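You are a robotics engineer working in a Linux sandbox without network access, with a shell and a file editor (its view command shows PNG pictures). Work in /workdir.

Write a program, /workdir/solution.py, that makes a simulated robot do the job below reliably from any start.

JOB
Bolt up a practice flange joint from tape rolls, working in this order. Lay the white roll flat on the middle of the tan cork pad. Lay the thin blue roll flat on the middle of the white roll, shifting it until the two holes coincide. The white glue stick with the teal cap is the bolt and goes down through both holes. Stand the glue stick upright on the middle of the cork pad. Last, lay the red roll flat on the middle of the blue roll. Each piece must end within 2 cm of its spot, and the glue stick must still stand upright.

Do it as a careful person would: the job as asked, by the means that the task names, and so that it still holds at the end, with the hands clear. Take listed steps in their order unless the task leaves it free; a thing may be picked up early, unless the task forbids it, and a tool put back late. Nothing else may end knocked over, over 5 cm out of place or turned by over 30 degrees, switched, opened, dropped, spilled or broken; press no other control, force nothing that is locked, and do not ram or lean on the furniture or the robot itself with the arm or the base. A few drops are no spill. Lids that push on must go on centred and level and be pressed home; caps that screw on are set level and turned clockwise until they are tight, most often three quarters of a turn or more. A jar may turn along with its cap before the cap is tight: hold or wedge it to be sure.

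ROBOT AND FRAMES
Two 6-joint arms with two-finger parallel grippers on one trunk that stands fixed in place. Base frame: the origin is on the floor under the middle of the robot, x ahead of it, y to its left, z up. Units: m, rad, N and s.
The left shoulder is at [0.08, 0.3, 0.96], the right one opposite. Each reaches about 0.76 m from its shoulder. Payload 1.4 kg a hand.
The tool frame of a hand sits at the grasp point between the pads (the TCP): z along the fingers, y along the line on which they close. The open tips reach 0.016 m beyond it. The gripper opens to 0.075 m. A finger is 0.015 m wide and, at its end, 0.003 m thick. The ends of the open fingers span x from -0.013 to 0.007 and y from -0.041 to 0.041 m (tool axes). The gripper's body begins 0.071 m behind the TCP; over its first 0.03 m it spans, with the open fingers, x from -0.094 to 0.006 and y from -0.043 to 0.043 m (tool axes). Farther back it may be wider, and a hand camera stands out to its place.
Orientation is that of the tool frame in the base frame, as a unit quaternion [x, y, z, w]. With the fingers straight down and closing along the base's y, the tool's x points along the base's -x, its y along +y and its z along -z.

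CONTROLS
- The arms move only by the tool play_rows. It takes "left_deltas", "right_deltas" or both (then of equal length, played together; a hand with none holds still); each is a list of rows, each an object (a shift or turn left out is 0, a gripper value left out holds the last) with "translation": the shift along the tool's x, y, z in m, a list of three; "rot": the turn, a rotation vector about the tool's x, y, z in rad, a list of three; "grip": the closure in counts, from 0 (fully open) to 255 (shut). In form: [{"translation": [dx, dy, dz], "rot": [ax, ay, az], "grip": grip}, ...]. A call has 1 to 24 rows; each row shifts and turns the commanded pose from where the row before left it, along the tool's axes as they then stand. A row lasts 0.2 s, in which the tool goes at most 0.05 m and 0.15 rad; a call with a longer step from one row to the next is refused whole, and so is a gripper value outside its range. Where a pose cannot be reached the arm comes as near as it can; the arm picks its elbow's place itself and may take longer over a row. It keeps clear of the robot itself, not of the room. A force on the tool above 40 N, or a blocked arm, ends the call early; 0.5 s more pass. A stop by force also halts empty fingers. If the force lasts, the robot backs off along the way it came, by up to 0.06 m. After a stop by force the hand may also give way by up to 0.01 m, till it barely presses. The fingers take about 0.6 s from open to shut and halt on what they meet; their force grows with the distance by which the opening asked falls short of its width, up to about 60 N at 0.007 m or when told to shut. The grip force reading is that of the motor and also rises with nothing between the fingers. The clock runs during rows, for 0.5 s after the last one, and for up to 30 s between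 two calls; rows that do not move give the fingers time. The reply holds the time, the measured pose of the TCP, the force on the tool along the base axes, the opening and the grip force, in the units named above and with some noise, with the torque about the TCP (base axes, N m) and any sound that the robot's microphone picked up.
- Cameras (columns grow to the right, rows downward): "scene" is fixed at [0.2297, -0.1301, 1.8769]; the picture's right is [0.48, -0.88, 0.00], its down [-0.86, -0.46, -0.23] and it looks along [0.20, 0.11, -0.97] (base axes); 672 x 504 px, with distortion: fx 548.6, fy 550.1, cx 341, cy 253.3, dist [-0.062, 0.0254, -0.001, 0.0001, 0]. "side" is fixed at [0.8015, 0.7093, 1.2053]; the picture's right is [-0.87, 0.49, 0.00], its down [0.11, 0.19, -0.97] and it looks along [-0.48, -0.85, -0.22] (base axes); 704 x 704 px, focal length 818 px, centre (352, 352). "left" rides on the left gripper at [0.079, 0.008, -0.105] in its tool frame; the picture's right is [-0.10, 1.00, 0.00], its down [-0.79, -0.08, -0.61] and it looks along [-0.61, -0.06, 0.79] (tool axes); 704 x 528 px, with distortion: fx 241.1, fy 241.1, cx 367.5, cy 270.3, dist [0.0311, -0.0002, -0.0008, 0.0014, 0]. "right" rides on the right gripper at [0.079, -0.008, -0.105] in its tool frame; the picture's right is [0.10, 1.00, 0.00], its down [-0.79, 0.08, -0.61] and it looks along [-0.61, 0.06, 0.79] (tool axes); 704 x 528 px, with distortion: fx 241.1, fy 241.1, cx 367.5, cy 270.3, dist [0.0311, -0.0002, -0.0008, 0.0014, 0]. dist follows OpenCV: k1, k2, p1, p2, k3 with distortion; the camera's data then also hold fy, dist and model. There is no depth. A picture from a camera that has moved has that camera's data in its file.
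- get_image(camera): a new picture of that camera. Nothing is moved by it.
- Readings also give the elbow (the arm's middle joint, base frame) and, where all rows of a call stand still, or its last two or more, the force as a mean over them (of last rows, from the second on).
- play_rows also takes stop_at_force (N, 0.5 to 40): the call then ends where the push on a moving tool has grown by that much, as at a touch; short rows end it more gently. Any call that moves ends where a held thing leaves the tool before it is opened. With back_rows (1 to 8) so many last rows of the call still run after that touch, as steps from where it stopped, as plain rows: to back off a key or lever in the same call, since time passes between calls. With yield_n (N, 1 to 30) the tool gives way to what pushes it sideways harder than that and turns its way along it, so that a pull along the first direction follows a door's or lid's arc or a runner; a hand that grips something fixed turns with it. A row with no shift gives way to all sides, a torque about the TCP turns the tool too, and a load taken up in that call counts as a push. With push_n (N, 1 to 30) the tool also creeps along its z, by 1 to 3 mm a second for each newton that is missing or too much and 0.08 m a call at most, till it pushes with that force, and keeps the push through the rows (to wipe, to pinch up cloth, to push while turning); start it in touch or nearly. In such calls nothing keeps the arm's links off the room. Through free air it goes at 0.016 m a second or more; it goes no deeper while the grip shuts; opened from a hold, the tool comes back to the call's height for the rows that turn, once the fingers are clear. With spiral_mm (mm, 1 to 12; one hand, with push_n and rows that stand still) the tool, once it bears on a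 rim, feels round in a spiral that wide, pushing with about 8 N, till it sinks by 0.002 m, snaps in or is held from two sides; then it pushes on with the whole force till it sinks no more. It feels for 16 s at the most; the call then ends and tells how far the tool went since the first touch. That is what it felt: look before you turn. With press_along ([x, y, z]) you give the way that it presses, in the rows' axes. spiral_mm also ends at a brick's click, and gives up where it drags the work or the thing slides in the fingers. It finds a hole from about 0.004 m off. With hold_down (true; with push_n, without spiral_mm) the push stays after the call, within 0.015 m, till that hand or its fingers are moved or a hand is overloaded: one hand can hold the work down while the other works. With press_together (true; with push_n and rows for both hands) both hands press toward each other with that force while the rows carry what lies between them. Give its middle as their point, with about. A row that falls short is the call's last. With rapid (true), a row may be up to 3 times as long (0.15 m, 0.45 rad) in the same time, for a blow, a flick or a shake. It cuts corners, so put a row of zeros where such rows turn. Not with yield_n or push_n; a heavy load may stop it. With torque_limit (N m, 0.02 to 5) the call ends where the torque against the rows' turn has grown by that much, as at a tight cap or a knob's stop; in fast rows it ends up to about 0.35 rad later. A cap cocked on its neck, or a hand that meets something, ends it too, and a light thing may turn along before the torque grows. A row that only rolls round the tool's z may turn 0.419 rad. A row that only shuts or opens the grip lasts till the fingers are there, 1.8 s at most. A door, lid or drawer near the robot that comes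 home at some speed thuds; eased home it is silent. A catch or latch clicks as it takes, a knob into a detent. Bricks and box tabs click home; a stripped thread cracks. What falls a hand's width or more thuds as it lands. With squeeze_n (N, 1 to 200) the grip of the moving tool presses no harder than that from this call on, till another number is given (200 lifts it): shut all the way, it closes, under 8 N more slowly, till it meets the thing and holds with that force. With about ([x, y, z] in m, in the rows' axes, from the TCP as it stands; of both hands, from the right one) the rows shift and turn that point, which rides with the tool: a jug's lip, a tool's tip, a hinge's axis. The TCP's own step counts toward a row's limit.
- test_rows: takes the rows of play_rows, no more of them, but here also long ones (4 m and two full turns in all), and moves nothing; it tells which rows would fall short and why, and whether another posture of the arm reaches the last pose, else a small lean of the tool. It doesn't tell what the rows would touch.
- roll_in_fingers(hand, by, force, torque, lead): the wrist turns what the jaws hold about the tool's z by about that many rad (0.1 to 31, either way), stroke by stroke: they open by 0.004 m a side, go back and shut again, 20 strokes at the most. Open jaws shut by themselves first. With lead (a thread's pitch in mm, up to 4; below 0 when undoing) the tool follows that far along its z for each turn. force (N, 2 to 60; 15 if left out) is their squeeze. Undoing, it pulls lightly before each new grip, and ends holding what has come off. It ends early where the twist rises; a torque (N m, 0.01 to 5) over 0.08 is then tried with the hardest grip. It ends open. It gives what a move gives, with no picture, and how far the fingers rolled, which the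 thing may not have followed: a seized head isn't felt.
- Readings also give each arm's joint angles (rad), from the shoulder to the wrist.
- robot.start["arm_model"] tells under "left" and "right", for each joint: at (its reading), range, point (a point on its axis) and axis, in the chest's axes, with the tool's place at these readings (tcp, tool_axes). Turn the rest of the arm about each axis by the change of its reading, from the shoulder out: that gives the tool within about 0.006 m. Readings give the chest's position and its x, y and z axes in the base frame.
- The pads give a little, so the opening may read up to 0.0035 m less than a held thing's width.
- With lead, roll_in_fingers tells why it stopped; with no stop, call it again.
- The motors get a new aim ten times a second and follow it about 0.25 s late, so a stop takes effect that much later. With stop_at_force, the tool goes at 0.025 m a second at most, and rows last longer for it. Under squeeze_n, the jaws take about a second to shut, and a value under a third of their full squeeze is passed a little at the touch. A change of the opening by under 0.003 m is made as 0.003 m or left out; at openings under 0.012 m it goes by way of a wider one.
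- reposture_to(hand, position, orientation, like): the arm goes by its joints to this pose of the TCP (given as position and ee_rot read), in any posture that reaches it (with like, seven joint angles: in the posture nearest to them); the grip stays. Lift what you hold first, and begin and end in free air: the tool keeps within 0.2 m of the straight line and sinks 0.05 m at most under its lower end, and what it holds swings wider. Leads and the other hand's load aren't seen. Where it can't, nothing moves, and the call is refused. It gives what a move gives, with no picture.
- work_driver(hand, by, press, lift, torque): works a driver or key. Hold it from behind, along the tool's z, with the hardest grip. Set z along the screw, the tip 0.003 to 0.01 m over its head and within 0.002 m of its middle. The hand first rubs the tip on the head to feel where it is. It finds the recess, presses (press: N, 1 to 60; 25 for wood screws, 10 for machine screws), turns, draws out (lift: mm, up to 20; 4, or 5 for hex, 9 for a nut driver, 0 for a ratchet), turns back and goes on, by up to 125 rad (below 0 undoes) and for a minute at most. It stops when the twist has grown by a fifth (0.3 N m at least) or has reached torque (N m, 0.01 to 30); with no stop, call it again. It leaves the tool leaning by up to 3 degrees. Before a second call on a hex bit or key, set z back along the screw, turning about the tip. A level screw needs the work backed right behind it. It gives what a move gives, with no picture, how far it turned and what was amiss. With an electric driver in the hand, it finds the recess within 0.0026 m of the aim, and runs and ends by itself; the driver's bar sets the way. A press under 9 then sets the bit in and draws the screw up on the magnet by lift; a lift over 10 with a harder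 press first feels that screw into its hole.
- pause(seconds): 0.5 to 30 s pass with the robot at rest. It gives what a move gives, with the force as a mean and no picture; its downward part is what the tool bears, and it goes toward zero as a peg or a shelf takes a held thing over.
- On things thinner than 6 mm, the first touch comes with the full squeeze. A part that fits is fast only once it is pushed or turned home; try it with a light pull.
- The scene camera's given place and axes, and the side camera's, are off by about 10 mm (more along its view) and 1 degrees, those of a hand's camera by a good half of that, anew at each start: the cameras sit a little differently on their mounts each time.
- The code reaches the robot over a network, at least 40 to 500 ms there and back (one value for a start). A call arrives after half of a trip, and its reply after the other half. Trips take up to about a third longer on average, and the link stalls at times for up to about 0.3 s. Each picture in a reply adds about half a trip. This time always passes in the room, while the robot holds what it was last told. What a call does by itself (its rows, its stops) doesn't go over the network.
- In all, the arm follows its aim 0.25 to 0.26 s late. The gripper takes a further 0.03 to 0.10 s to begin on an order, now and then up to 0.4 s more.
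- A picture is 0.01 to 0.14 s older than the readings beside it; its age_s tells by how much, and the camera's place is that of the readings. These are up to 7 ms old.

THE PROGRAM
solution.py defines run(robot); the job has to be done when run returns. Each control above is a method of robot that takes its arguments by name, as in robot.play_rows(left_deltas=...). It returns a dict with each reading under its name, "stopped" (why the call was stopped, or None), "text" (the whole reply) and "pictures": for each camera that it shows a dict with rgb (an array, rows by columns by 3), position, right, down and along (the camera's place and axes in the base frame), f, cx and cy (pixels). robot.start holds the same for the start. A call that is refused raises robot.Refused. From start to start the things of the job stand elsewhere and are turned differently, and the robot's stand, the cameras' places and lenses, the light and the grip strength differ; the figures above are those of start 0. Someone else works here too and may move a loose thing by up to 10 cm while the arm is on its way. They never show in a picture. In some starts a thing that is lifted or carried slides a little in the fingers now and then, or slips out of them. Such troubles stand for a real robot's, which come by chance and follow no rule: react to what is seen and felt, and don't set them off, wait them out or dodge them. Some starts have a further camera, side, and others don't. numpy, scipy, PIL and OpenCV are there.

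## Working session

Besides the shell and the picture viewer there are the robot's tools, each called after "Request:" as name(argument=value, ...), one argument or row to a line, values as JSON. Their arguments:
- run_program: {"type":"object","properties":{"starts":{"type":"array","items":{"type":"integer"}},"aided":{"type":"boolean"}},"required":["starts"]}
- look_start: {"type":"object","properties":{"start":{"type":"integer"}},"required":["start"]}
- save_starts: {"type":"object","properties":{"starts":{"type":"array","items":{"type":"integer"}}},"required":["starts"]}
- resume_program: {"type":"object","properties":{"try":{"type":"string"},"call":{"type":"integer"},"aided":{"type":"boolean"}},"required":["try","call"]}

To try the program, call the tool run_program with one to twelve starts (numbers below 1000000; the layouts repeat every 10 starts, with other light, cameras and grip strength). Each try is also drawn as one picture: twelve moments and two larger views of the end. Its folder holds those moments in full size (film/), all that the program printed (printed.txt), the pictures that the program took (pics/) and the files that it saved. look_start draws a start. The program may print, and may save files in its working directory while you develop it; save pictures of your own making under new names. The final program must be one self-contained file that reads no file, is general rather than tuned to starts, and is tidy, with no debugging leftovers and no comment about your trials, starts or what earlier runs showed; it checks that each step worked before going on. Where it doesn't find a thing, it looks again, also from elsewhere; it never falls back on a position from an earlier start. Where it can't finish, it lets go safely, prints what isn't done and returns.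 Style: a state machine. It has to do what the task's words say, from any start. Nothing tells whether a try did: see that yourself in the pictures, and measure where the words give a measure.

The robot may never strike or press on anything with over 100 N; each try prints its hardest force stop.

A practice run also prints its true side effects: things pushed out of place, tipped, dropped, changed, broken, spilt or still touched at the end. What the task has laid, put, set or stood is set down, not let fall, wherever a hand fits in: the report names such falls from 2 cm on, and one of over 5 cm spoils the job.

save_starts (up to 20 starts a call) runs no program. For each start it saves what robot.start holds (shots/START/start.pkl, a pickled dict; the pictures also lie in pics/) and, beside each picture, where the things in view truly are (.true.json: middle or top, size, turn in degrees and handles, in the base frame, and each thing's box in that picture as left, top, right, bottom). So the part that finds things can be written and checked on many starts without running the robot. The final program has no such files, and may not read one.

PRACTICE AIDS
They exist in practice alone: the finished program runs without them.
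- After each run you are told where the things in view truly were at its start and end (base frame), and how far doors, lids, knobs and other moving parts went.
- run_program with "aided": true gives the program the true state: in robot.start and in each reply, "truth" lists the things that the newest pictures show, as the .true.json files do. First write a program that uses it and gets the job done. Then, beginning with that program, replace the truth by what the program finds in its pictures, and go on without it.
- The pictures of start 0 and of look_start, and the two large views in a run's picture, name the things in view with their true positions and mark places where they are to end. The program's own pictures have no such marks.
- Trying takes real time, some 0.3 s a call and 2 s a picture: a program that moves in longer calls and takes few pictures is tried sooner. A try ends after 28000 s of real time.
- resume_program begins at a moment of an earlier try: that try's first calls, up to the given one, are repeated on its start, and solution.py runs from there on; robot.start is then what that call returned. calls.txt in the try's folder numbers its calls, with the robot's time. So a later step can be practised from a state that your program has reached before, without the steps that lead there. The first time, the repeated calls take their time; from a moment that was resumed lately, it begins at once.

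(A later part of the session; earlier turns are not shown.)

```bash
cd /workdir/dev && ls -la && cat build.sh && wc -l p*.py && cat p3_arm.py
```

```text
total 424
drwxr-xr-x  2 agent agent  4096 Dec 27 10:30 .
drwxr-xr-x 10 agent agent  4096 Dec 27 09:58 ..
-rw-r--r--  1 agent agent  1306 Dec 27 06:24 arm.py
-rw-r--r--  1 agent agent  2297 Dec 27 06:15 base.py
-rwxr-xr-x  1 agent agent   252 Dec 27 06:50 build.sh
-rw-r--r--  1 agent agent   791 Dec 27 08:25 calls.py
-rw-r--r--  1 agent agent  1406 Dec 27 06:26 col.py
-rw-r--r--  1 agent agent   335 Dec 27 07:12 data.py
-rw-r--r--  1 agent agent  1162 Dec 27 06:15 e1.py
-rw-r--r--  1 agent agent   739 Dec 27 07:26 e10.py
-rw-r--r--  1 agent agent   911 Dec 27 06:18 e2.py
-rw-r--r--  1 agent agent   860 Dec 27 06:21 e3.py
-rw-r--r--  1 agent agent  1128 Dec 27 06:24 e4.py
-rw-r--r--  1 agent agent   546 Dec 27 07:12 e5.py
-rw-r--r--  1 agent agent  1328 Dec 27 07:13 e6.py
-rw-r--r--  1 agent agent  1199 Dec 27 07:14 e7.py
-rw-r--r--  1 agent agent   804 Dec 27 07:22 e8.py
-rw-r--r--  1 agent agent   328 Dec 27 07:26 e9.py
-rw-r--r--  1 agent agent   309 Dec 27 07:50 ed.py
-rw-r--r--  1 agent agent  4113 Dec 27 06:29 fing.py
-rw-r--r--  1 agent agent  1679 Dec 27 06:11 kin.py
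-rw-r--r--  1 agent agent   718 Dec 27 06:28 lib.py
-rw-r--r--  1 agent agent   676 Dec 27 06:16 mont.py
-rw-r--r--  1 agent agent 68208 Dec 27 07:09 old007.py
-rw-r--r--  1 agent agent  5210 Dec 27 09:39 p0_head.py
-rw-r--r--  1 agent agent 16355 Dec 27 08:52 p1_vision.py
-rw-r--r--  1 agent agent 15537 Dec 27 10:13 p2_map.py
-rw-r--r--  1 agent agent 15447 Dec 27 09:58 p3_arm.py
-rw-r--r--  1 agent agent 16763 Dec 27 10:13 p4_plan.py
-rw-r--r--  1 agent agent 15124 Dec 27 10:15 p5_job.py
-rw-r--r--  1 agent agent  2342 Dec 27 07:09 replay.py
-rw-r--r--  1 agent agent   514 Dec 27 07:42 rp.py
-rw-r--r--  1 agent agent   840 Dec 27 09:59 sab.py
-rw-r--r--  1 agent agent  1459 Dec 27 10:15 sab2.py
-rw-r--r--  1 agent agent  4786 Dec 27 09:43 shim.py
-rwxr-xr-x  1 agent agent   333 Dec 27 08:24 show.sh
-rw-r--r--  1 agent agent 72990 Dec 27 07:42 sol009.py
-rw-r--r--  1 agent agent   676 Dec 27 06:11 t1.py
-rw-r--r--  1 agent agent   992 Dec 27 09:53 t_63.py
-rw-r--r--  1 agent agent   501 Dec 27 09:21 t_costs.py
-rw-r--r--  1 agent agent  2500 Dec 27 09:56 t_fallen.py
-rw-r--r--  1 agent agent  2268 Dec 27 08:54 t_find.py
-rw-r--r--  1 agent agent  1164 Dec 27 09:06 t_grips.py
-rw-r--r--  1 agent agent  1850 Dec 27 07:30 t_hand.py
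-rw-r--r--  1 agent agent  1531 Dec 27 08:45 t_lag.py
-rw-r--r--  1 agent agent   938 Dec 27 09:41 t_ly2.py
-rw-r--r--  1 agent agent  3197 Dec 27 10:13 t_lying.py
-rw-r--r--  1 agent agent   894 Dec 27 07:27 t_map.py
-rw-r--r--  1 agent agent   666 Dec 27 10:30 t_osc.py
-rw-r--r--  1 agent agent  1536 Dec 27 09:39 t_plan.py
-rw-r--r--  1 agent agent   119 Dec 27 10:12 t_s1.py
-rw-r--r--  1 agent agent   847 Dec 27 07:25 t_scene.py
-rw-r--r--  1 agent agent   717 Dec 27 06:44 t_stick.py
-rw-r--r--  1 agent agent  2812 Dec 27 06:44 t_zoom.py
#!/bin/bash
cd /workdir/dev; cat p[0-9]_*.py > ../solution.py; if [ "$1" != final ]; then cat shim.py $1 >> ../solution.py; fi; python -m pyflakes ../solution.py 2>/dev/null | head; python -c "import ast;ast.parse(open('/workdir/solution.py').read())"
  157 p0_head.py
  322 p1_vision.py
  309 p2_map.py
  301 p3_arm.py
  309 p4_plan.py
  345 p5_job.py
 1743 total
# ------------------------------------------------------------------------------------- the arms

FULL_OPENING = 0.075
RELEASE = 0.02  # how far the fingers open to let go
GRIPPED = {"white": (0.010, 0.028), "blue": (0.010, 0.028), "red": (0.010, 0.028), "stick": (0.017, 0.034)}
SQUEEZE = {"white": 200, "blue": 200, "red": 200, "stick": 35}
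ELBOW_BEND = 0.24  # the elbow's reading when the arm is straight
PLAY = np.array([3.5, 12.5, 9.0, 6.0, 4.5, 4.5]) * 1e-3  # by how much each joint trails its aim
STRETCH = np.array([0.0, -0.49, 1.0, -0.51, 0.0, 0.0])  # bends the elbow with the hand staying in line
PARK = (35, 0.25, 1.00, 12)  # degrees outward, reach, height and degrees of tilt
LOOKOUTS = ((-15, 0.32, 1.07, 38), (-35, 0.36, 1.09, 48), (5, 0.36, 1.09, 48))
FINGER_BALLS = np.array([[0.000, 0.002, 0.010, 0.006], [0.000, 0.003, -0.010, 0.006],
                         [-0.003, 0.007, -0.031, 0.009], [-0.007, 0.012, -0.055, 0.013],
                         [-0.028, 0.003, -0.022, 0.007], [-0.050, 0.008, -0.055, 0.014]])
BODY_BALLS = np.array([[x, y, -0.085, 0.016] for x in (-0.010, -0.044, -0.078) for y in (-0.03, 0.0, 0.03)]
                      + [[-0.044, 0, -0.120, 0.034], [-0.044, 0, -0.166, 0.042], [0.020, 0, -0.115, 0.010],
                         [0.048, 0, -0.113, 0.010], [0.083, 0, -0.111, 0.019]])


def hand_balls(width):
    """The gripper and its camera as balls (x, y, z, radius) in the tool frame."""
    finger = FINGER_BALLS + [0, width / 2, 0, 0]
    return np.vstack([finger, finger * [1, -1, 1, 1], BODY_BALLS])


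def part_balls(name, pose):
    radius = 0.012
    levels = np.linspace(-1, 1, round(HEIGHT[name] / 2 / radius)) * (HEIGHT[name] / 2 - radius)
    rim = (RADIUS[name] - radius) * heading(np.arange(12 if name in ROLLS else 1) * np.pi / 6)
    centres = pose.apply(np.vstack([rim + level * UP for level in levels]))
    return np.column_stack([centres, np.full(len(centres), radius)])


def box_round(centres, radius):
    return np.vstack([centres + side * radius * axis for side in (-1, 1) for axis in np.eye(3)])


def hover(tool):
    """The pose from which the open fingers slide on to a grasp, and to which they return."""
    closing = tool.R[..., 1]
    return tool.shifted(0.05 * unit(unit(UP - closing[..., 2:] * closing) - tool.axis))


class Chain:
    """Kinematics of an arm: swivel, shoulder, elbow, wrist pitch, wrist yaw and roll."""

    def __init__(self, model, chest):
        point, axis = np.array(model["point"]) + chest, np.array(model["axis"])
        upper, fore = point[3] - point[1], point[4] - point[3]
        self.base = np.append(point[0, :2], point[1, 2])
        self.out = apart(point[1], point[0])
        self.links = np.linalg.norm([upper, fore, np.cross(point[5] - point[4], axis[5])], axis=1)
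        wrist = point[6] + axis[6] * ((point[5] - point[6]) @ axis[6])
        self.wrist = np.array(model["tool_axes"]) @ (wrist - np.array(model["tcp"]) - chest)
        self.low = np.array([-1.5, -1.5, 0.2, -1.52, -1.52, -2.04])
        self.high = np.array([1.5, 2.04, 2.78, 1.52, 1.52, 2.04])

    def solve(self, pose):
        """Joint angles for poses, and how far (m) each pose lies inside the arm's reach."""
        upper, fore, hand = self.links
        wrist = pose.p + pose.R @ self.wrist - self.base
        swivel = np.arctan2(wrist[..., 1], wrist[..., 0])
        local = about(2, -swivel) @ pose.R
        pitch = np.arctan2(local[..., 0, 2], local[..., 2, 2]) % (2 * np.pi)
        yaw = np.arcsin(local[..., 1, 2].clip(-1, 1))
        roll = np.arctan2(local[..., 1, 0], local[..., 1, 1])
        out = np.hypot(wrist[..., 0], wrist[..., 1]) - self.out - hand * np.sin(pitch)
        up = wrist[..., 2] - hand * np.cos(pitch)
        span = np.hypot(out, up)
        elbow = np.arccos(((span ** 2 - upper ** 2 - fore ** 2) / (2 * upper * fore)).clip(-1, np.cos(self.low[2])))
        shoulder = np.arctan2(out, up) - np.arctan2(fore * np.sin(elbow), upper + fore * np.cos(elbow))
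        joints = np.stack([swivel, shoulder, elbow, pitch - shoulder - elbow - ELBOW_BEND, yaw, roll], axis=-1)
        margin = np.minimum(joints - self.low + [0, 0, 1, 0, 0, 0], self.high - joints).min(axis=-1)
        return joints, np.minimum(upper + fore - 0.003 - span, 0.2 * margin)

    def pose(self, joints):
        swivel, shoulder, elbow, bend, yaw, roll = joints.clip(self.low, self.high).T
        angles = np.cumsum([shoulder, elbow, bend + ELBOW_BEND], axis=0)
        wrist = np.stack([self.out + self.links @ np.sin(angles), 0 * swivel, self.links @ np.cos(angles)], axis=-1)
        R = about(2, swivel) @ about(1, angles[2]) @ about(0, -yaw) @ about(2, roll)
        return Pose(self.base + rotate(about(2, swivel), wrist) - R @ self.wrist, R)


class Hand:
    """One arm. Poses given to it and by it are in the map's frame; the readings differ a little."""

    def __init__(self, robot, side):
        self.robot, self.side = robot, side
        self.outward = 1 if side == "left" else -1
        self.chain = Chain(robot.start["arm_model"][side], np.array(robot.start["chest position"]))
        self.read(robot.start)
        self.command = self.reading
        self.grip = 0
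        self.driven = np.zeros(6)  # the side from which each joint was last moved
        self.droop = np.zeros(6)
        self.offset = np.zeros(6)  # shift and turn from the reading to the true pose
        self.doubt = spread(0.018, 0.04)
        self.mount = self.given_mount = self.reading.inverse() @ camera_pose(robot.start["pictures"][side])
        self.held, self.hold = None, None

    def read(self, reply):
        axes = Rotation.from_quat(reply[self.side + "_ee_rot"]).as_matrix()
        self.reading = Pose(np.array(reply[self.side + "_position"]), axes)
        self.elbow = np.array(reply[self.side + "_elbow"])
        self.width = reply[self.side + "_width"]

    @property
    def pose(self):
        return self.as_mapped(self.reading)

    @property
    def shoulder(self):
        return self.chain.base + self.offset[:3]

    @property
    def parked(self):
        return self.pose.distance(self.station(*PARK))[0] < 0.06

    @property
    def bite(self):
        """How far the fingertips reach below the top of the held part."""
        tips = self.hold.inverse().apply(np.array([[0.0065, 0.0, 0.016], [-0.0065, 0.0, 0.016]]))
        return HEIGHT[self.held] / 2 - tips[:, 2].min()

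    def as_mapped(self, pose):
        return Pose(pose.p + self.offset[:3], turn(self.offset[3:]) @ pose.R)

    def as_read(self, pose):
        return Pose(pose.p - self.offset[:3], turn(-self.offset[3:]) @ pose.R)

    def slack(self, poses):
        return self.chain.solve(self.as_read(poses))[1]

    def sweep(self, goal, shares):
        """Poses on the way to a goal with all joints turning evenly."""
        start, end = (self.chain.solve(pose)[0] for pose in (self.reading, self.as_read(goal)))
        return self.as_mapped(self.chain.pose(start + np.outer(shares, end - start)))

    def station(self, outward, reach, height, tilt):
        """A pose at a bearing from the shoulder, counted away from the robot's middle."""
        bearing = self.outward * np.radians(outward)
        place = self.chain.base * [1, 1, 0] + reach * heading(bearing) + height * UP
        return Pose(place + self.offset[:3], pointing(bearing, np.radians(tilt)))

    def balls(self):
        balls = hand_balls(self.width)
        return np.vstack([balls, part_balls(self.held, self.hold)]) if self.held else balls

    def play(self, rows, **options):
        reply = self.robot.play_rows(**{self.side + "_deltas": rows}, **options)
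        self.read(reply)
        if reply["stopped"] or "out of reach" in reply["text"]:
            self.command, self.driven = self.reading, np.zeros(6)
            raise Trouble(f"the {self.side} arm stopped: {reply['stopped'] or 'out of reach'}")

    def follow(self, path, step=0.03, free=True):
        """Moves through poses, aiming beyond them by the joints' play and droop."""
        joints = self.chain.solve(self.reading)[0]
        rows = []
        for k, pose in enumerate(path):
            previous, joints = joints, self.chain.solve(self.as_read(pose))[0]
            self.driven = np.clip(self.driven + (joints - previous) / 0.003, -1, 1)
            aim = self.chain.pose(joints + self.droop + PLAY * self.driven)
            way, angle = self.command.distance(aim)
            length = max(way / step, angle / (4 * step), angle / 0.14)
            if length < 0.5 and k < len(path) - 1:
                continue
            count = max(1, int(np.ceil(length)))
            for point in self.command.toward(aim, np.arange(1, count + 1) / count):
                row = self.command.inverse() @ point
                rows.append({"translation": row.p.tolist(), "rot": rotvec(row.R).tolist(), "grip": self.grip})
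                self.command = point
        for k in range(0, len(rows), 24):
            self.play(rows[k:k + 24])
        if free:
            lag = self.chain.solve(self.command)[0] - self.chain.solve(self.reading)[0]
            lag -= PLAY * self.driven
            self.droop = np.clip(lag - (lag[2] - np.clip(lag[2], -0.03, 0.03)) * STRETCH, -0.07, 0.07)

    def move(self, goal, within=0.002, step=0.02):
        """Goes straight to a pose and corrects until the readings show it."""
        way, angle = self.pose.distance(goal)
        count = 1 + int(max(way / 0.015, angle / 0.06))
        self.follow(list(self.pose.toward(goal, np.arange(1, count + 1) / count)), step)
        nearest = self.chain.pose(self.chain.solve(self.as_read(goal))[0])
        for attempt in range(3):
            way, angle = self.reading.distance(nearest)
            if way < within and angle < 10 * within:
                return
            if attempt and self.reading.p[2] > nearest.p[2] + 0.012:
                raise Trouble(f"the {self.side} hand is held up")
            self.follow([goal], step)

    def set_width(self, width, **options):
        self.grip = int(np.clip(round(255 * (1 - width / FULL_OPENING)), 0, 255))
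        self.play([{"grip": self.grip}], **options)

    def grips(self, name):
        return GRIPPED[name][0] < self.width < GRIPPED[name][1]

    def shut_on(self, name, pose):
        self.set_width(0.0, squeeze_n=SQUEEZE[name])
        if not self.grips(name):
            raise Trouble(f"the fingers missed the {LABEL[name]}")
        self.held, self.hold = name, self.pose.inverse() @ pose
        if name == "stick":  # the pads square and centre it
            R = swing(self.hold.axis, unit(self.hold.axis * [1, 0, 1]))
            self.hold = Pose(R @ self.hold.p * [1, 0, 1], R @ self.hold.R)

    def let_go(self):
        """Opens the fingers, unless they are open or shut on nothing, and draws them out."""
        if self.held or self.grip == 255 and self.width > 0.005:
            self.held = None
            self.set_width(self.width + RELEASE)
        self.move(hover(self.pose), within=0.02, step=0.012)

    def picture(self):
        return self.robot.get_image(camera=self.side)["pictures"][self.side]

    def view(self):
        """A new picture in the map's frame, with the gripper masked."""
        picture = self.picture()
        self.reading = camera_pose(picture) @ self.given_mount.inverse()
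        self.doubt += spread(0.001, 0.006)
        view = View(picture, self.pose @ self.mount)
        finger = np.array([[7, 0, 17], [7, 3, 17], [-10, 0, 16], [7, 25, -55], [7, 25, -70], [-85, 0, -68]])
        for side in (-1, 1):
            view.hide(self.pose.apply((finger / 1000 + [0, self.width / 2, 0]) * [1, side, 1]))
        view.hide(self.pose.apply(np.array([[x, y, z] for x in (0.008, -0.09) for y in (-0.045, 0.045)
                                            for z in (-0.064, -0.13)])))
        return view

    def hide_in(self, view):
        """Masks this arm in a picture from a fixed camera."""
        elbow, wrist = self.elbow + self.offset[:3], self.pose.apply(self.chain.wrist)
        margin = 0.015 + np.sqrt(self.doubt[0, 0])
        view.hide(box_round(np.array([self.shoulder, elbow]), 0.08))
        view.hide(box_round(np.array([elbow, wrist + 0.06 * UP, wrist]), 0.06 + margin))
        for ball in self.balls():
            view.hide(box_round(self.pose.apply(ball[:3])[None], ball[3] + margin))

    def calibrate(self):
        """Finds how the camera sits on the gripper, from the fingers' outline at two openings."""
        views = []
        for width in (FULL_OPENING, 0.044):
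            self.set_width(width)
            edges = finger_edges(self.width, -self.outward)
            views.append((View(self.picture(), self.mount), lambda eye, edges=edges: edges))
        doubt = spread(0.006, 0.008)
        starts = [locate(view, model, ORIGIN, doubt).pose for view, model in views]
        fit = max((refine(views, start, ORIGIN, doubt, 4) for start in starts), key=lambda fit: fit.hits)
        if fit.share > 0.6:
            self.mount = fit.pose.inverse() @ self.mount
        return fit.share > 0.6

    def sight(self, view, model, known):
        """Fits a mapped part in this hand's picture and, if it is there, corrects the offset by it."""
        slope = -lever(known.p - self.pose.p)
        doubt = slope @ self.doubt @ slope.T + map_doubt(known)
        view.camera = self.pose @ self.mount
        fit = locate(view, model, known, doubt)
        if fit.clear:
            seen = self.pose.inverse() @ fit.pose
            gain = self.doubt @ slope.T @ np.linalg.inv(doubt)
            self.offset += gain @ fit.change
            self.doubt -= gain @ (doubt - fit.doubt) @ gain.T
            fit.pose = self.pose @ seen
        return fit

    def look(self, view, bench, target=None):
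        """Sights the mapped parts that are in view, the target last; returns the target's fit."""
        if self.held:
            view.hide(skin(self.held, self.pose @ self.hold))
        models = {name: bench.model(name, pose) for name, pose in bench.parts.items()}
        size = {name: view.shows(laid_out(view, models[name], pose)[1]).sum() / apart(pose.p, view.camera.p)
                for name, pose in bench.parts.items()}
        for name in sorted(models, key=lambda name: size[name] * bench.parts[name].level, reverse=True)[:3]:
            self.sight(view, models[name], bench.parts[name])
        return target and self.sight(view, models[target], bench.parts[target])

    def check_hold(self, view, bench):
        """Measures how the held part sits in the fingers."""
        expected = self.pose @ self.hold
        slope = lever(expected.p - self.pose.p)
        model = bench.model(self.held, expected)
        fit = locate(view, model, expected, slope @ spread(0.003, 0.04) @ slope.T)
        for pivot in (0.0, -0.3, 0.3):
            guess = self.pose @ Pose(np.zeros(3), about(1, pivot)) @ self.hold
            other = locate(view, model, guess, slope @ spread(0.007, 0.13) @ slope.T)
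            fit = other if other.merit > fit.merit + 10 * abs(pivot) else fit
            if fit.share > 0.75:
                break
        if fit.clear and fit.shown > 2 * FEWEST_EDGES:
            self.hold = self.pose.inverse() @ Pose(fit.pose.p, swing(expected.axis, fit.pose.axis) @ expected.R)
        return fit

    def forget(self, shift=0.004):
        """The offset changes with the arm's posture and load."""
        self.doubt += spread(shift, 0.018)
```

```bash
cd /workdir/dev && cat p5_job.py && cat t_osc.py && cat shim.py
```

```text
# ---------------------------------------------------------------------------- the state machine

WELL_SET, SET = 0.010, 0.016  # a part farther from its spot is set again: at first, and at the most
LEAST_BITE = 0.008
MOST_TROUBLES, MOST_MOVES = 16, 45


class Job:
    """Each state is a method that does its work and returns the next state."""

    def __init__(self, robot):
        self.robot = robot
        self.hands = [Hand(robot, side) for side in ("left", "right")]
        self.unaligned = list(self.hands)
        self.bench = Bench()
        self.overhead = None
        self.plan = None
        self.way_back = None  # the plan that puts the held part back
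        self.laid = set()
        self.doubted = {}
        self.settings = Counter()
        self.searches = self.dead_ends = self.moves = self.troubles = 0

    def run(self):
        state = self.get_ready
        while state:
            try:
                state = state()
            except (Trouble, self.robot.Refused) as trouble:
                print(f"Trouble: {trouble}.")
                self.troubles += 1
                state = self.recover if self.troubles < MOST_TROUBLES + 4 else self.report

    # States

    def get_ready(self):
        for hand in self.hands:
            hand.move(hand.pose.shifted([-0.03, 0.0, 0.115]), within=0.02, step=0.03)
            hand.move(hand.station(*PARK), within=0.02, step=0.03)
        return self.survey

    def survey(self):
        """Brings the map up to date from the overhead camera."""
        self.park_free_hands()
        picture = self.robot.get_image(camera="scene")["pictures"]["scene"]
        self.overhead = self.overhead or overhead_pose(picture)
        view = View(picture, self.overhead)
        for hand in self.hands:
            hand.hide_in(view)
        for name in self.not_held():
            self.bench.update(view, name)
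        if self.bench.parts:
            self.bench.map_things(view)
        if self.unaligned:
            return self.align
        return self.search if self.missing() else self.choose

    def align(self):
        """Ties each hand's camera to its fingers, and its readings to the map."""
        hand = self.unaligned[0]
        for lookout in LOOKOUTS:
            self.travel(hand, hand.station(*lookout))
            if hand.calibrate():
                break
        hand.look(hand.view(), self.bench)
        self.unaligned.pop(0)
        self.park_free_hands()
        return self.align if self.unaligned else self.survey

    def search(self):
        """Looks from elsewhere for what the overhead picture did not show."""
        print("Looking again for the " + ", ".join(LABEL[name] for name in self.missing()) + ".")
        self.searches += 1
        if self.searches > 2 + len(LOOKOUTS):
            return self.give_up
        loaded = self.loaded()
        if loaded and self.searches == 1:
            self.travel(loaded, self.lifted(self.way_back))
        elif self.searches > 1:
            for hand in self.hands:
                if not hand.held:
                    self.travel(hand, hand.station(*LOOKOUTS[self.searches % len(LOOKOUTS)]))
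                view = hand.view()
                for name in self.missing():
                    pose = self.bench.find(view, name, doubt=0.01)
                    if pose:
                        self.bench.parts[name] = pose
                self.park_free_hands()
        return self.survey if self.missing() else self.choose

    def choose(self):
        """Plans the next move of the first step that is not done."""
        self.searches = 0
        self.moves += 1
        name, loaded = next(iter(self.undone()), None), self.loaded()
        if name is None:
            return self.report
        in_the_way = self.in_the_way(name)
        if loaded and (loaded.held != name or in_the_way):
            mover = Mover(self.bench, self.hands, loaded.held)
            self.plan = mover.aside(loaded.pose.p) or mover.regrip()
        elif loaded and name in ROLLS and self.bench.in_joint(self.way_back.goal):  # bares its support to the camera
            mover = Mover(self.bench, self.hands, name)
            self.plan = mover.aside(loaded.pose.p) or mover.best()
        elif in_the_way:
            self.plan = Mover(self.bench, self.hands, in_the_way).aside(self.bench.parts[in_the_way].p)
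        else:
            self.plan = next_move(self.bench, self.hands, name)
        self.dead_ends = 0 if self.plan else self.dead_ends + 1
        if self.moves > MOST_MOVES or self.dead_ends > 2:
            return self.give_up
        if self.plan is None:
            raise Trouble(f"no way to bring the {LABEL[name]} to its place")
        self.park_free_hands(self.plan.hand)
        carry = self.place if loaded else self.pick
        return {"carry": carry, "drag": self.drag, "hand over": self.hand_over}[self.plan.means]

    def pick(self):
        hand, name = self.plan.hand, self.plan.name
        if not self.grasp():
            return self.choose
        self.laid.discard(name)
        hand.move(self.lifted(self.way_back), within=0.006, step=0.012)
        self.check_hold(hand, hand.view())
        if hand.bite < LEAST_BITE and self.way_back.goal.level:
            print(f"The {LABEL[name]} has slid to the fingertips; putting it back.")
            self.plan = self.way_back
            return self.place
        print(f"Took the {LABEL[name]} with the {hand.side} hand.")
        return self.survey

    def hand_over(self):
        plan, giver = self.plan, self.loaded()
        self.travel(giver, plan.goal @ giver.hold.inverse())
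        view = giver.view()
        self.check_hold(giver, view)
        giver.look(view, self.bench)
        self.bench.parts[plan.name] = giver.pose @ giver.hold
        plan.tool = giver.pose @ giver.hold @ plan.goal.inverse() @ plan.tool
        if not self.grasp():
            raise Trouble(f"the {plan.hand.side} hand can't get at the {LABEL[plan.name]}")
        giver.let_go()
        print(f"Handed the {LABEL[plan.name]} over.")
        return self.survey

    def place(self):
        hand, name, goal = self.plan.hand, self.plan.name, self.plan.goal
        above = rise(self.bench, name, goal) * UP
        self.travel(hand, self.lifted(self.plan))
        for _ in range(3):
            tool = self.line_up()
            if not workable(self.bench, hand, name, tool):
                return self.choose
            if apart(hand.pose.p, tool.p) < 0.003 and hand.pose.distance(tool)[1] < 0.03:
                break
            hand.move(tool.shifted(above), step=0.012)
        hand.move(tool.shifted(0.007 * UP), step=0.012)
        tool = self.line_up(insist=False)
        if hand.pose.distance(tool)[1] > 0.1 or apart(hand.pose.p, tool.p) > 0.012:
            raise Trouble(f"the {LABEL[name]} is not over its place")
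        hand.move(tool.shifted(0.004 * UP), within=0.0015, step=0.008)
        self.touch_down(hand, tool)
        pose = hand.pose @ hand.hold
        self.bench.parts[name] = pose if pose.lean > 1 else resting(name, pose.p, underside(name, goal))
        if self.bench.in_joint(goal):
            self.laid.add(name)
            self.settings[name] += 1
        hand.let_go()
        print(f"Set the {LABEL[name]} down.")
        return self.survey

    def drag(self):
        hand, name = self.plan.hand, self.plan.name
        hand.set_width(0.0, squeeze_n=SQUEEZE[name])
        if not self.home_in():
            return self.choose
        hand.move(self.aim().shifted(0.012 * UP), within=0.003, step=0.012)
        tool = self.aim(insist=False).shifted(-0.008 * UP)
        end = tool.shifted((self.plan.goal.p - self.bench.parts[name].p) * 1.05)
        hand.follow([tool], step=0.008, free=False)
        hand.follow(list(tool.toward(end, np.linspace(0, 1, 16)[1:])), step=0.008, free=False)
        self.bench.parts[name] = self.plan.goal
        hand.move(hand.pose.shifted(0.035 * UP), within=0.02, step=0.012)
        print(f"Drew the {LABEL[name]} nearer.")
        return self.survey

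    def recover(self):
        """Frees the hands that were at work, and looks anew."""
        reply = self.robot.pause(seconds=1.0)
        for hand in self.hands:
            hand.read(reply)
            if hand.held and not hand.grips(hand.held):
                print(f"The {LABEL[hand.held]} has slipped out of the fingers.")
                hand.let_go()
            elif hand.held:
                self.bench.parts.pop(hand.held, None)
                part = hand.pose @ hand.hold
                up = rise(self.bench, hand.held, part)
                lack = (seat_height(hand.held) if up > LIFT else BENCH_Z) + up - underside(hand.held, part)
                if lack > 0.005:
                    hand.move(hand.pose.shifted(lack * UP), within=0.02, step=0.012)
            elif self.plan and hand is self.plan.hand and not hand.parked:
                hand.let_go()
            hand.forget(0.0 if hand.parked else 0.008)
        self.plan = None
        return self.survey if self.troubles < MOST_TROUBLES else self.give_up

    def give_up(self):
        """Sets down what is held and clears the hands."""
        loaded = self.loaded()
        if loaded:
            self.plan = Mover(self.bench, self.hands, loaded.held).aside(loaded.pose.p) or self.way_back
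            self.place()
        self.park_free_hands()
        return self.report

    def report(self):
        undone = self.undone()
        print("Not in place: " + ", ".join(LABEL[name] for name in undone) + "." if undone else "The joint is done.")

    # What is known

    def loaded(self):
        return next((hand for hand in self.hands if hand.held), None)

    def not_held(self):
        return [name for name in (*reversed(STEPS), "pad") if all(hand.held != name for hand in self.hands)]

    def missing(self):
        """What the next step needs and the map lacks."""
        step = next(iter(self.undone()), None)
        return [name for name in self.not_held()
                if name not in self.bench.parts and step and name in (step, "pad", *STEPS[:STEPS.index(step)])]

    def undone(self):
        def done(name):
            final = self.settings[name] >= 3 or any(later in self.laid for later in STEPS[STEPS.index(name) + 1:])
            return name in self.laid and self.bench.miss(name) < (SET if final else WELL_SET)
        return [name for name in STEPS if not done(name)]

    def in_the_way(self, name):
        """A later part that lies on this one or on its seat, and has to be taken off first."""
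        parts, seat = self.bench.parts, self.bench.seat(name)
        for later in reversed(STEPS[STEPS.index(name) + 1:]):
            if later in parts and (apart(parts[later].p, seat.p) < 0.05
                                   or name in parts and later in self.bench.covers(name)):
                return later
        return None

    # Skills

    def travel(self, hand, goal):
        bench = self.bench
        for other in self.hands:
            if other is not hand and not other.parked:
                bench = bench.beside(other.pose.carry(other.balls()))
        hand.follow(route(bench, hand, goal), step=0.022 if hand.held else 0.035)
        hand.forget()

    def park_free_hands(self, spared=None):
        for hand in self.hands:
            if not (hand.held or hand.parked or hand is spared):
                self.travel(hand, hand.station(*PARK))

    def lifted(self, plan):
        return plan.tool.shifted(rise(self.bench, plan.name, plan.goal) * UP)

    def measure(self, hand, view, name, insist):
        """Corrects the map's pose of a part by the hand's camera.

        If it is not seen, the map stands; with insist, only once the overhead camera has confirmed it.
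        """
        known, fit = self.bench.parts[name], hand.look(view, self.bench, name)
        if insist and not fit.clear:
            stray = locate(view, self.bench.model(name, known), known, spread([0.01, 0.01, 0.004], 0.12))
            fit = stray if stray.share > 0.7 and stray.shown > 3 * FEWEST_EDGES else fit
        confirmed = name in self.doubted and apart(self.doubted[name].p, known.p) < 0.005
        if fit.clear:
            axis = UP if known.level and fit.pose.lean < 0.07 else fit.pose.axis
            self.bench.parts[name] = Pose(fit.pose.p, swing(known.axis, axis) @ known.R)
        elif insist and fit.shown >= FEWEST_EDGES and not confirmed:
            self.doubted[name] = self.bench.parts.pop(name)
            raise Trouble(f"the {LABEL[name]} is not where it was")
        return self.bench.parts[name]

    def aim(self, insist=True):
        """Carries the planned tool pose along with the part as it is seen now."""
        plan = self.plan
        grip = self.bench.parts[plan.name].inverse() @ plan.tool
        plan.tool = self.measure(plan.hand, plan.hand.view(), plan.name, insist) @ grip
        return plan.tool

    def home_in(self):
        """Goes to hover over the part. False if, seen from there, the plan does not work."""
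        plan = self.plan
        self.travel(plan.hand, hover(plan.tool))
        if not workable(self.bench, plan.hand, plan.name, self.aim()):
            return False
        plan.hand.move(hover(plan.tool), within=0.004)
        return True

    def grasp(self):
        """Shuts the fingers on the part as planned. False if, seen from nearby, the plan does not work."""
        hand, name = self.plan.hand, self.plan.name
        hand.set_width(self.plan.opening)
        if not self.home_in():
            return False
        hand.move(self.aim(), step=0.012)
        tool, pose = self.aim(insist=False), self.bench.parts[name]
        if hand.pose.distance(tool)[0] > 0.003:
            hand.move(tool, step=0.012)
        hand.shut_on(name, pose)
        self.way_back = Plan(hand, name, tool, self.bench.parts.pop(name), 0.0)
        return True

    def check_hold(self, hand, view):
        if not hand.grips(hand.held):
            raise Trouble(f"the {LABEL[hand.held]} is no longer held")
        hand.check_hold(view, self.bench)

    def line_up(self, insist=True):
        """The tool pose that puts the held part on its goal, as both are seen now."""
        plan, hand = self.plan, self.plan.hand
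        view = hand.view()
        self.check_hold(hand, view)
        if self.bench.in_joint(plan.goal):
            known = self.bench.parts[LANDMARK[plan.name]]
            plan.goal = plan.goal.shifted(self.measure(hand, view, LANDMARK[plan.name], insist).p - known.p)
        else:
            hand.look(view, self.bench)
        R = swing(plan.tool.R @ hand.hold.axis, plan.goal.axis) @ plan.tool.R
        return Pose(plan.goal.p - R @ hand.hold.p, R)

    @staticmethod
    def touch_down(hand, tool):
        """Lowers the aim until the hand no longer follows it."""
        for depth in np.arange(0.004, 0.032, 0.004):
            hand.follow([tool.shifted(-depth * UP)], step=0.006, free=False)
            if hand.pose.p[2] > tool.p[2] - depth + 0.004:
                return
        raise Trouble("nothing bears the part")


def run(robot):
    Job(robot).run()
from replay import *
np.set_printoptions(precision=3,suppress=True,linewidth=200)
run='../runs/017_start17'
g=module(run+'/solution.py'); g['print']=lambda *a:None; d=load(run); d['log']=d['log'][:76]; rob=Fake(d); job=g['Job'](rob)
H=g['Hand']; _f=H.follow
def follow(h,path,step=0.03,free=True):
    dr=h.droop.copy(); _f(h,path,step,free)
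    if rob.i>=70:
        goal=h.as_read(path[-1]); S=h.chain.solve
        print(rob.i,'goal',goal.p,S(goal),'\n    cmd',h.command.p,S(h.command),'\n    read',h.reading.p,S(h.reading),'\n    true q',np.array(rob.log[rob.i-1][2]['left_joint angles']),'droop',dr,'->',h.droop)
H.follow=follow
try: job.run()
except End: pass


# ---- dev shim
import time as _t, pickle as _pk
np.set_printoptions(precision=4,suppress=True,linewidth=170)
_N=[0]; _P=[]
import builtins as _b
def print(*a):
    t=' '.join(map(str,a)); open('dbg.txt','a').write(t+'\n')
    if t[:1] not in ' [' and not t.startswith(('Took','Set the')) and _P.count(t)<2: _b.print(t[:110])
    _P.append(t)
def _ov(view,items,tag):
    im=np.ascontiguousarray(view.rgb[...,::-1]).clip(0,255).astype(np.uint8)
    im[view.hidden>0]=im[view.hidden>0]*0.75
    for name,pose in items:
        pts,px,n,c,cr=laid_out(view,part_model(name),pose); off,w=find_edges(view,px,n,c,cr,2.5)
        for p,o,ww,s in zip(px,off,w,view.shows(px)):
            if s: cv2.circle(im,tuple(np.rint(p*16).astype(int).tolist()),18,(0,255,0) if (ww>.5 and abs(o)<1.5) else (255,0,255),-1,cv2.LINE_AA,4)
    _N[0]+=1; cv2.imwrite(f'ov{_N[0]:03d}_{tag}.jpg',im,[1,85]); return _N[0]
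def _mm(v): return np.rint(np.asarray(v)*1e3).astype(int)
def _dg(v): return np.degrees(v).round(1)
_look=Hand.look; _hs=Hand.sight; _ch=Hand.check_hold; _SEEN=[]; _DATA=[]
_fs=lambda f:f'{f.share:.2f}/{f.shown} s{f.surprise:.0f}'+('' if f.clear else ' **')
def hs(h,view,model,known):
    f=_hs(h,view,model,known); _SEEN.append((known,f)); return f
def look(h,view,bench,target=None):
    _SEEN.clear(); o=h.offset.copy(); f=_look(h,view,bench,target); view.camera=h.pose@h.mount
    S={[k for k,p in bench.parts.items() if p is kn][0]:ff for kn,ff in _SEEN}
    n=_ov(view,[(k,ff.pose) for k,ff in S.items()],target or 'look')
    print(f'    ov{n}',' | '.join(('T ' if k==target else '')+k+' '+_fs(ff)+(f' {_mm(ff.pose.p-bench.parts[k].p)}' if k==target else '') for k,ff in S.items()),'do',_mm((h.offset-o)[:3]),_dg((h.offset-o)[3:]))
    return f
def ch(h,view,bench):
    e=h.pose@h.hold; f=_ch(h,view,bench); n=_ov(view,[(h.held,f.pose)],'held') if not f.clear or f.surprise>3 else ''
    print(f'    ov{n} held {h.held}',_fs(f),_mm(f.pose.p-e.p),_dg(rotvec(swing(e.axis,f.pose.axis))),'w',h.width); return f
Hand.sight=hs; Hand.look=look; Hand.check_hold=ch
_mt=Bench.map_things
def mt(self,view):
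    n=_ov(view,list(self.parts.items()),'scene'); _mt(self,view)
    print(f'    ov{n} map',{k:_mm(p.p).tolist()+([round(float(np.degrees(p.lean)))] if p.lean>.03 else []) for k,p in self.parts.items()},'miss',{k:round(float(self.miss(k))*1e3,1) for k in STEPS if self.miss(k)<.05})
Bench.map_things=mt
_play=Hand.play; _CALLS=[0]
def _wrap(name):
    f=getattr(Job,name)
    def g(self):
        t=_t.process_time(); p=self.plan
        if name in('pick','place','drag','hand_over'):
            z=p.tool.axis; rad=p.tool.p-p.hand.shoulder
            print(f"[{_CALLS[0]}] {name} {p.name} {p.hand.side} cost {p.cost:.2f} tilt {np.degrees(np.arccos(-z[2])):.0f} off {np.degrees(np.arctan2(z[1],z[0])-np.arctan2(rad[1],rad[0])):.0f} roll {np.degrees(np.arcsin(p.tool.R[2,1])):.0f} slack {p.hand.slack(p.tool)*1e3:.0f} goal {_mm(p.goal.p)}")
        elif name!='choose': print(f'[{_CALLS[0]}] {name}')
        r=f(self)
        if name in('pick','place','drag','align','hand_over'): print('    offsets',[(_mm(h.offset[:3]).tolist(),_dg(h.offset[3:]).tolist()) for h in self.hands if name=='align' or h is p.hand],f'cpu {_t.process_time()-t:.0f}')
        return r
    setattr(Job,name,g)
for _n in('get_ready','survey','align','search','choose','pick','place','drag','hand_over','recover','give_up'): _wrap(_n)
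_move=Hand.move
def move(self,goal,*a,**k):
    c=_CALLS[0]; _move(self,goal,*a,**k)
    if VERBOSE: print(f'      move {_CALLS[0]-c} calls err {_mm(self.pose.p-goal.p)} {_dg(rotvec(self.pose.R@goal.R.T))} w {self.width} droop {_mm(self.droop)}')
Hand.move=move
_td=Job.touch_down
def td(hand,tool):
    c=_CALLS[0]; _td(hand,tool); print(f'      touch {_CALLS[0]-c} calls at {_mm(hand.pose.p-tool.p)} hold {_mm(hand.hold.p)} lean {_dg((hand.pose@hand.hold).lean)}')
Job.touch_down=staticmethod(td)
class _Rob:
    def __init__(s,r): s._r=r; s.start=r.start; s.Refused=r.Refused; s.log=[]
    def __getattr__(s,n):
        def f(**k):
            _CALLS[0]+=1; r=getattr(s._r,n)(**k)
            s.log.append((n,k,{a:({c:{x:y for x,y in p.items() if x!='rgb'} for c,p in b.items()} if a=='pictures' else b) for a,b in r.items()}))
            if r.get('stopped') or 'heard' in r.get('text',''): print(f'    !! call {_CALLS[0]}',r.get('stopped'),[l for l in r['text'].split('\n') if 'heard' in l])
            return r
        return f
VERBOSE=True
_run=run
def run(robot):
    r=_Rob(robot)
    try: _run(r)
    finally:
        _pk.dump(dict(start={a:({c:{x:y for x,y in p.items() if x!='rgb'} for c,p in b.items()} if a=='pictures' else b) for a,b in robot.start.items()},log=r.log),open('log.pkl','wb'))
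        print(' cpu',round(_t.process_time()),'calls',_CALLS[0])
```

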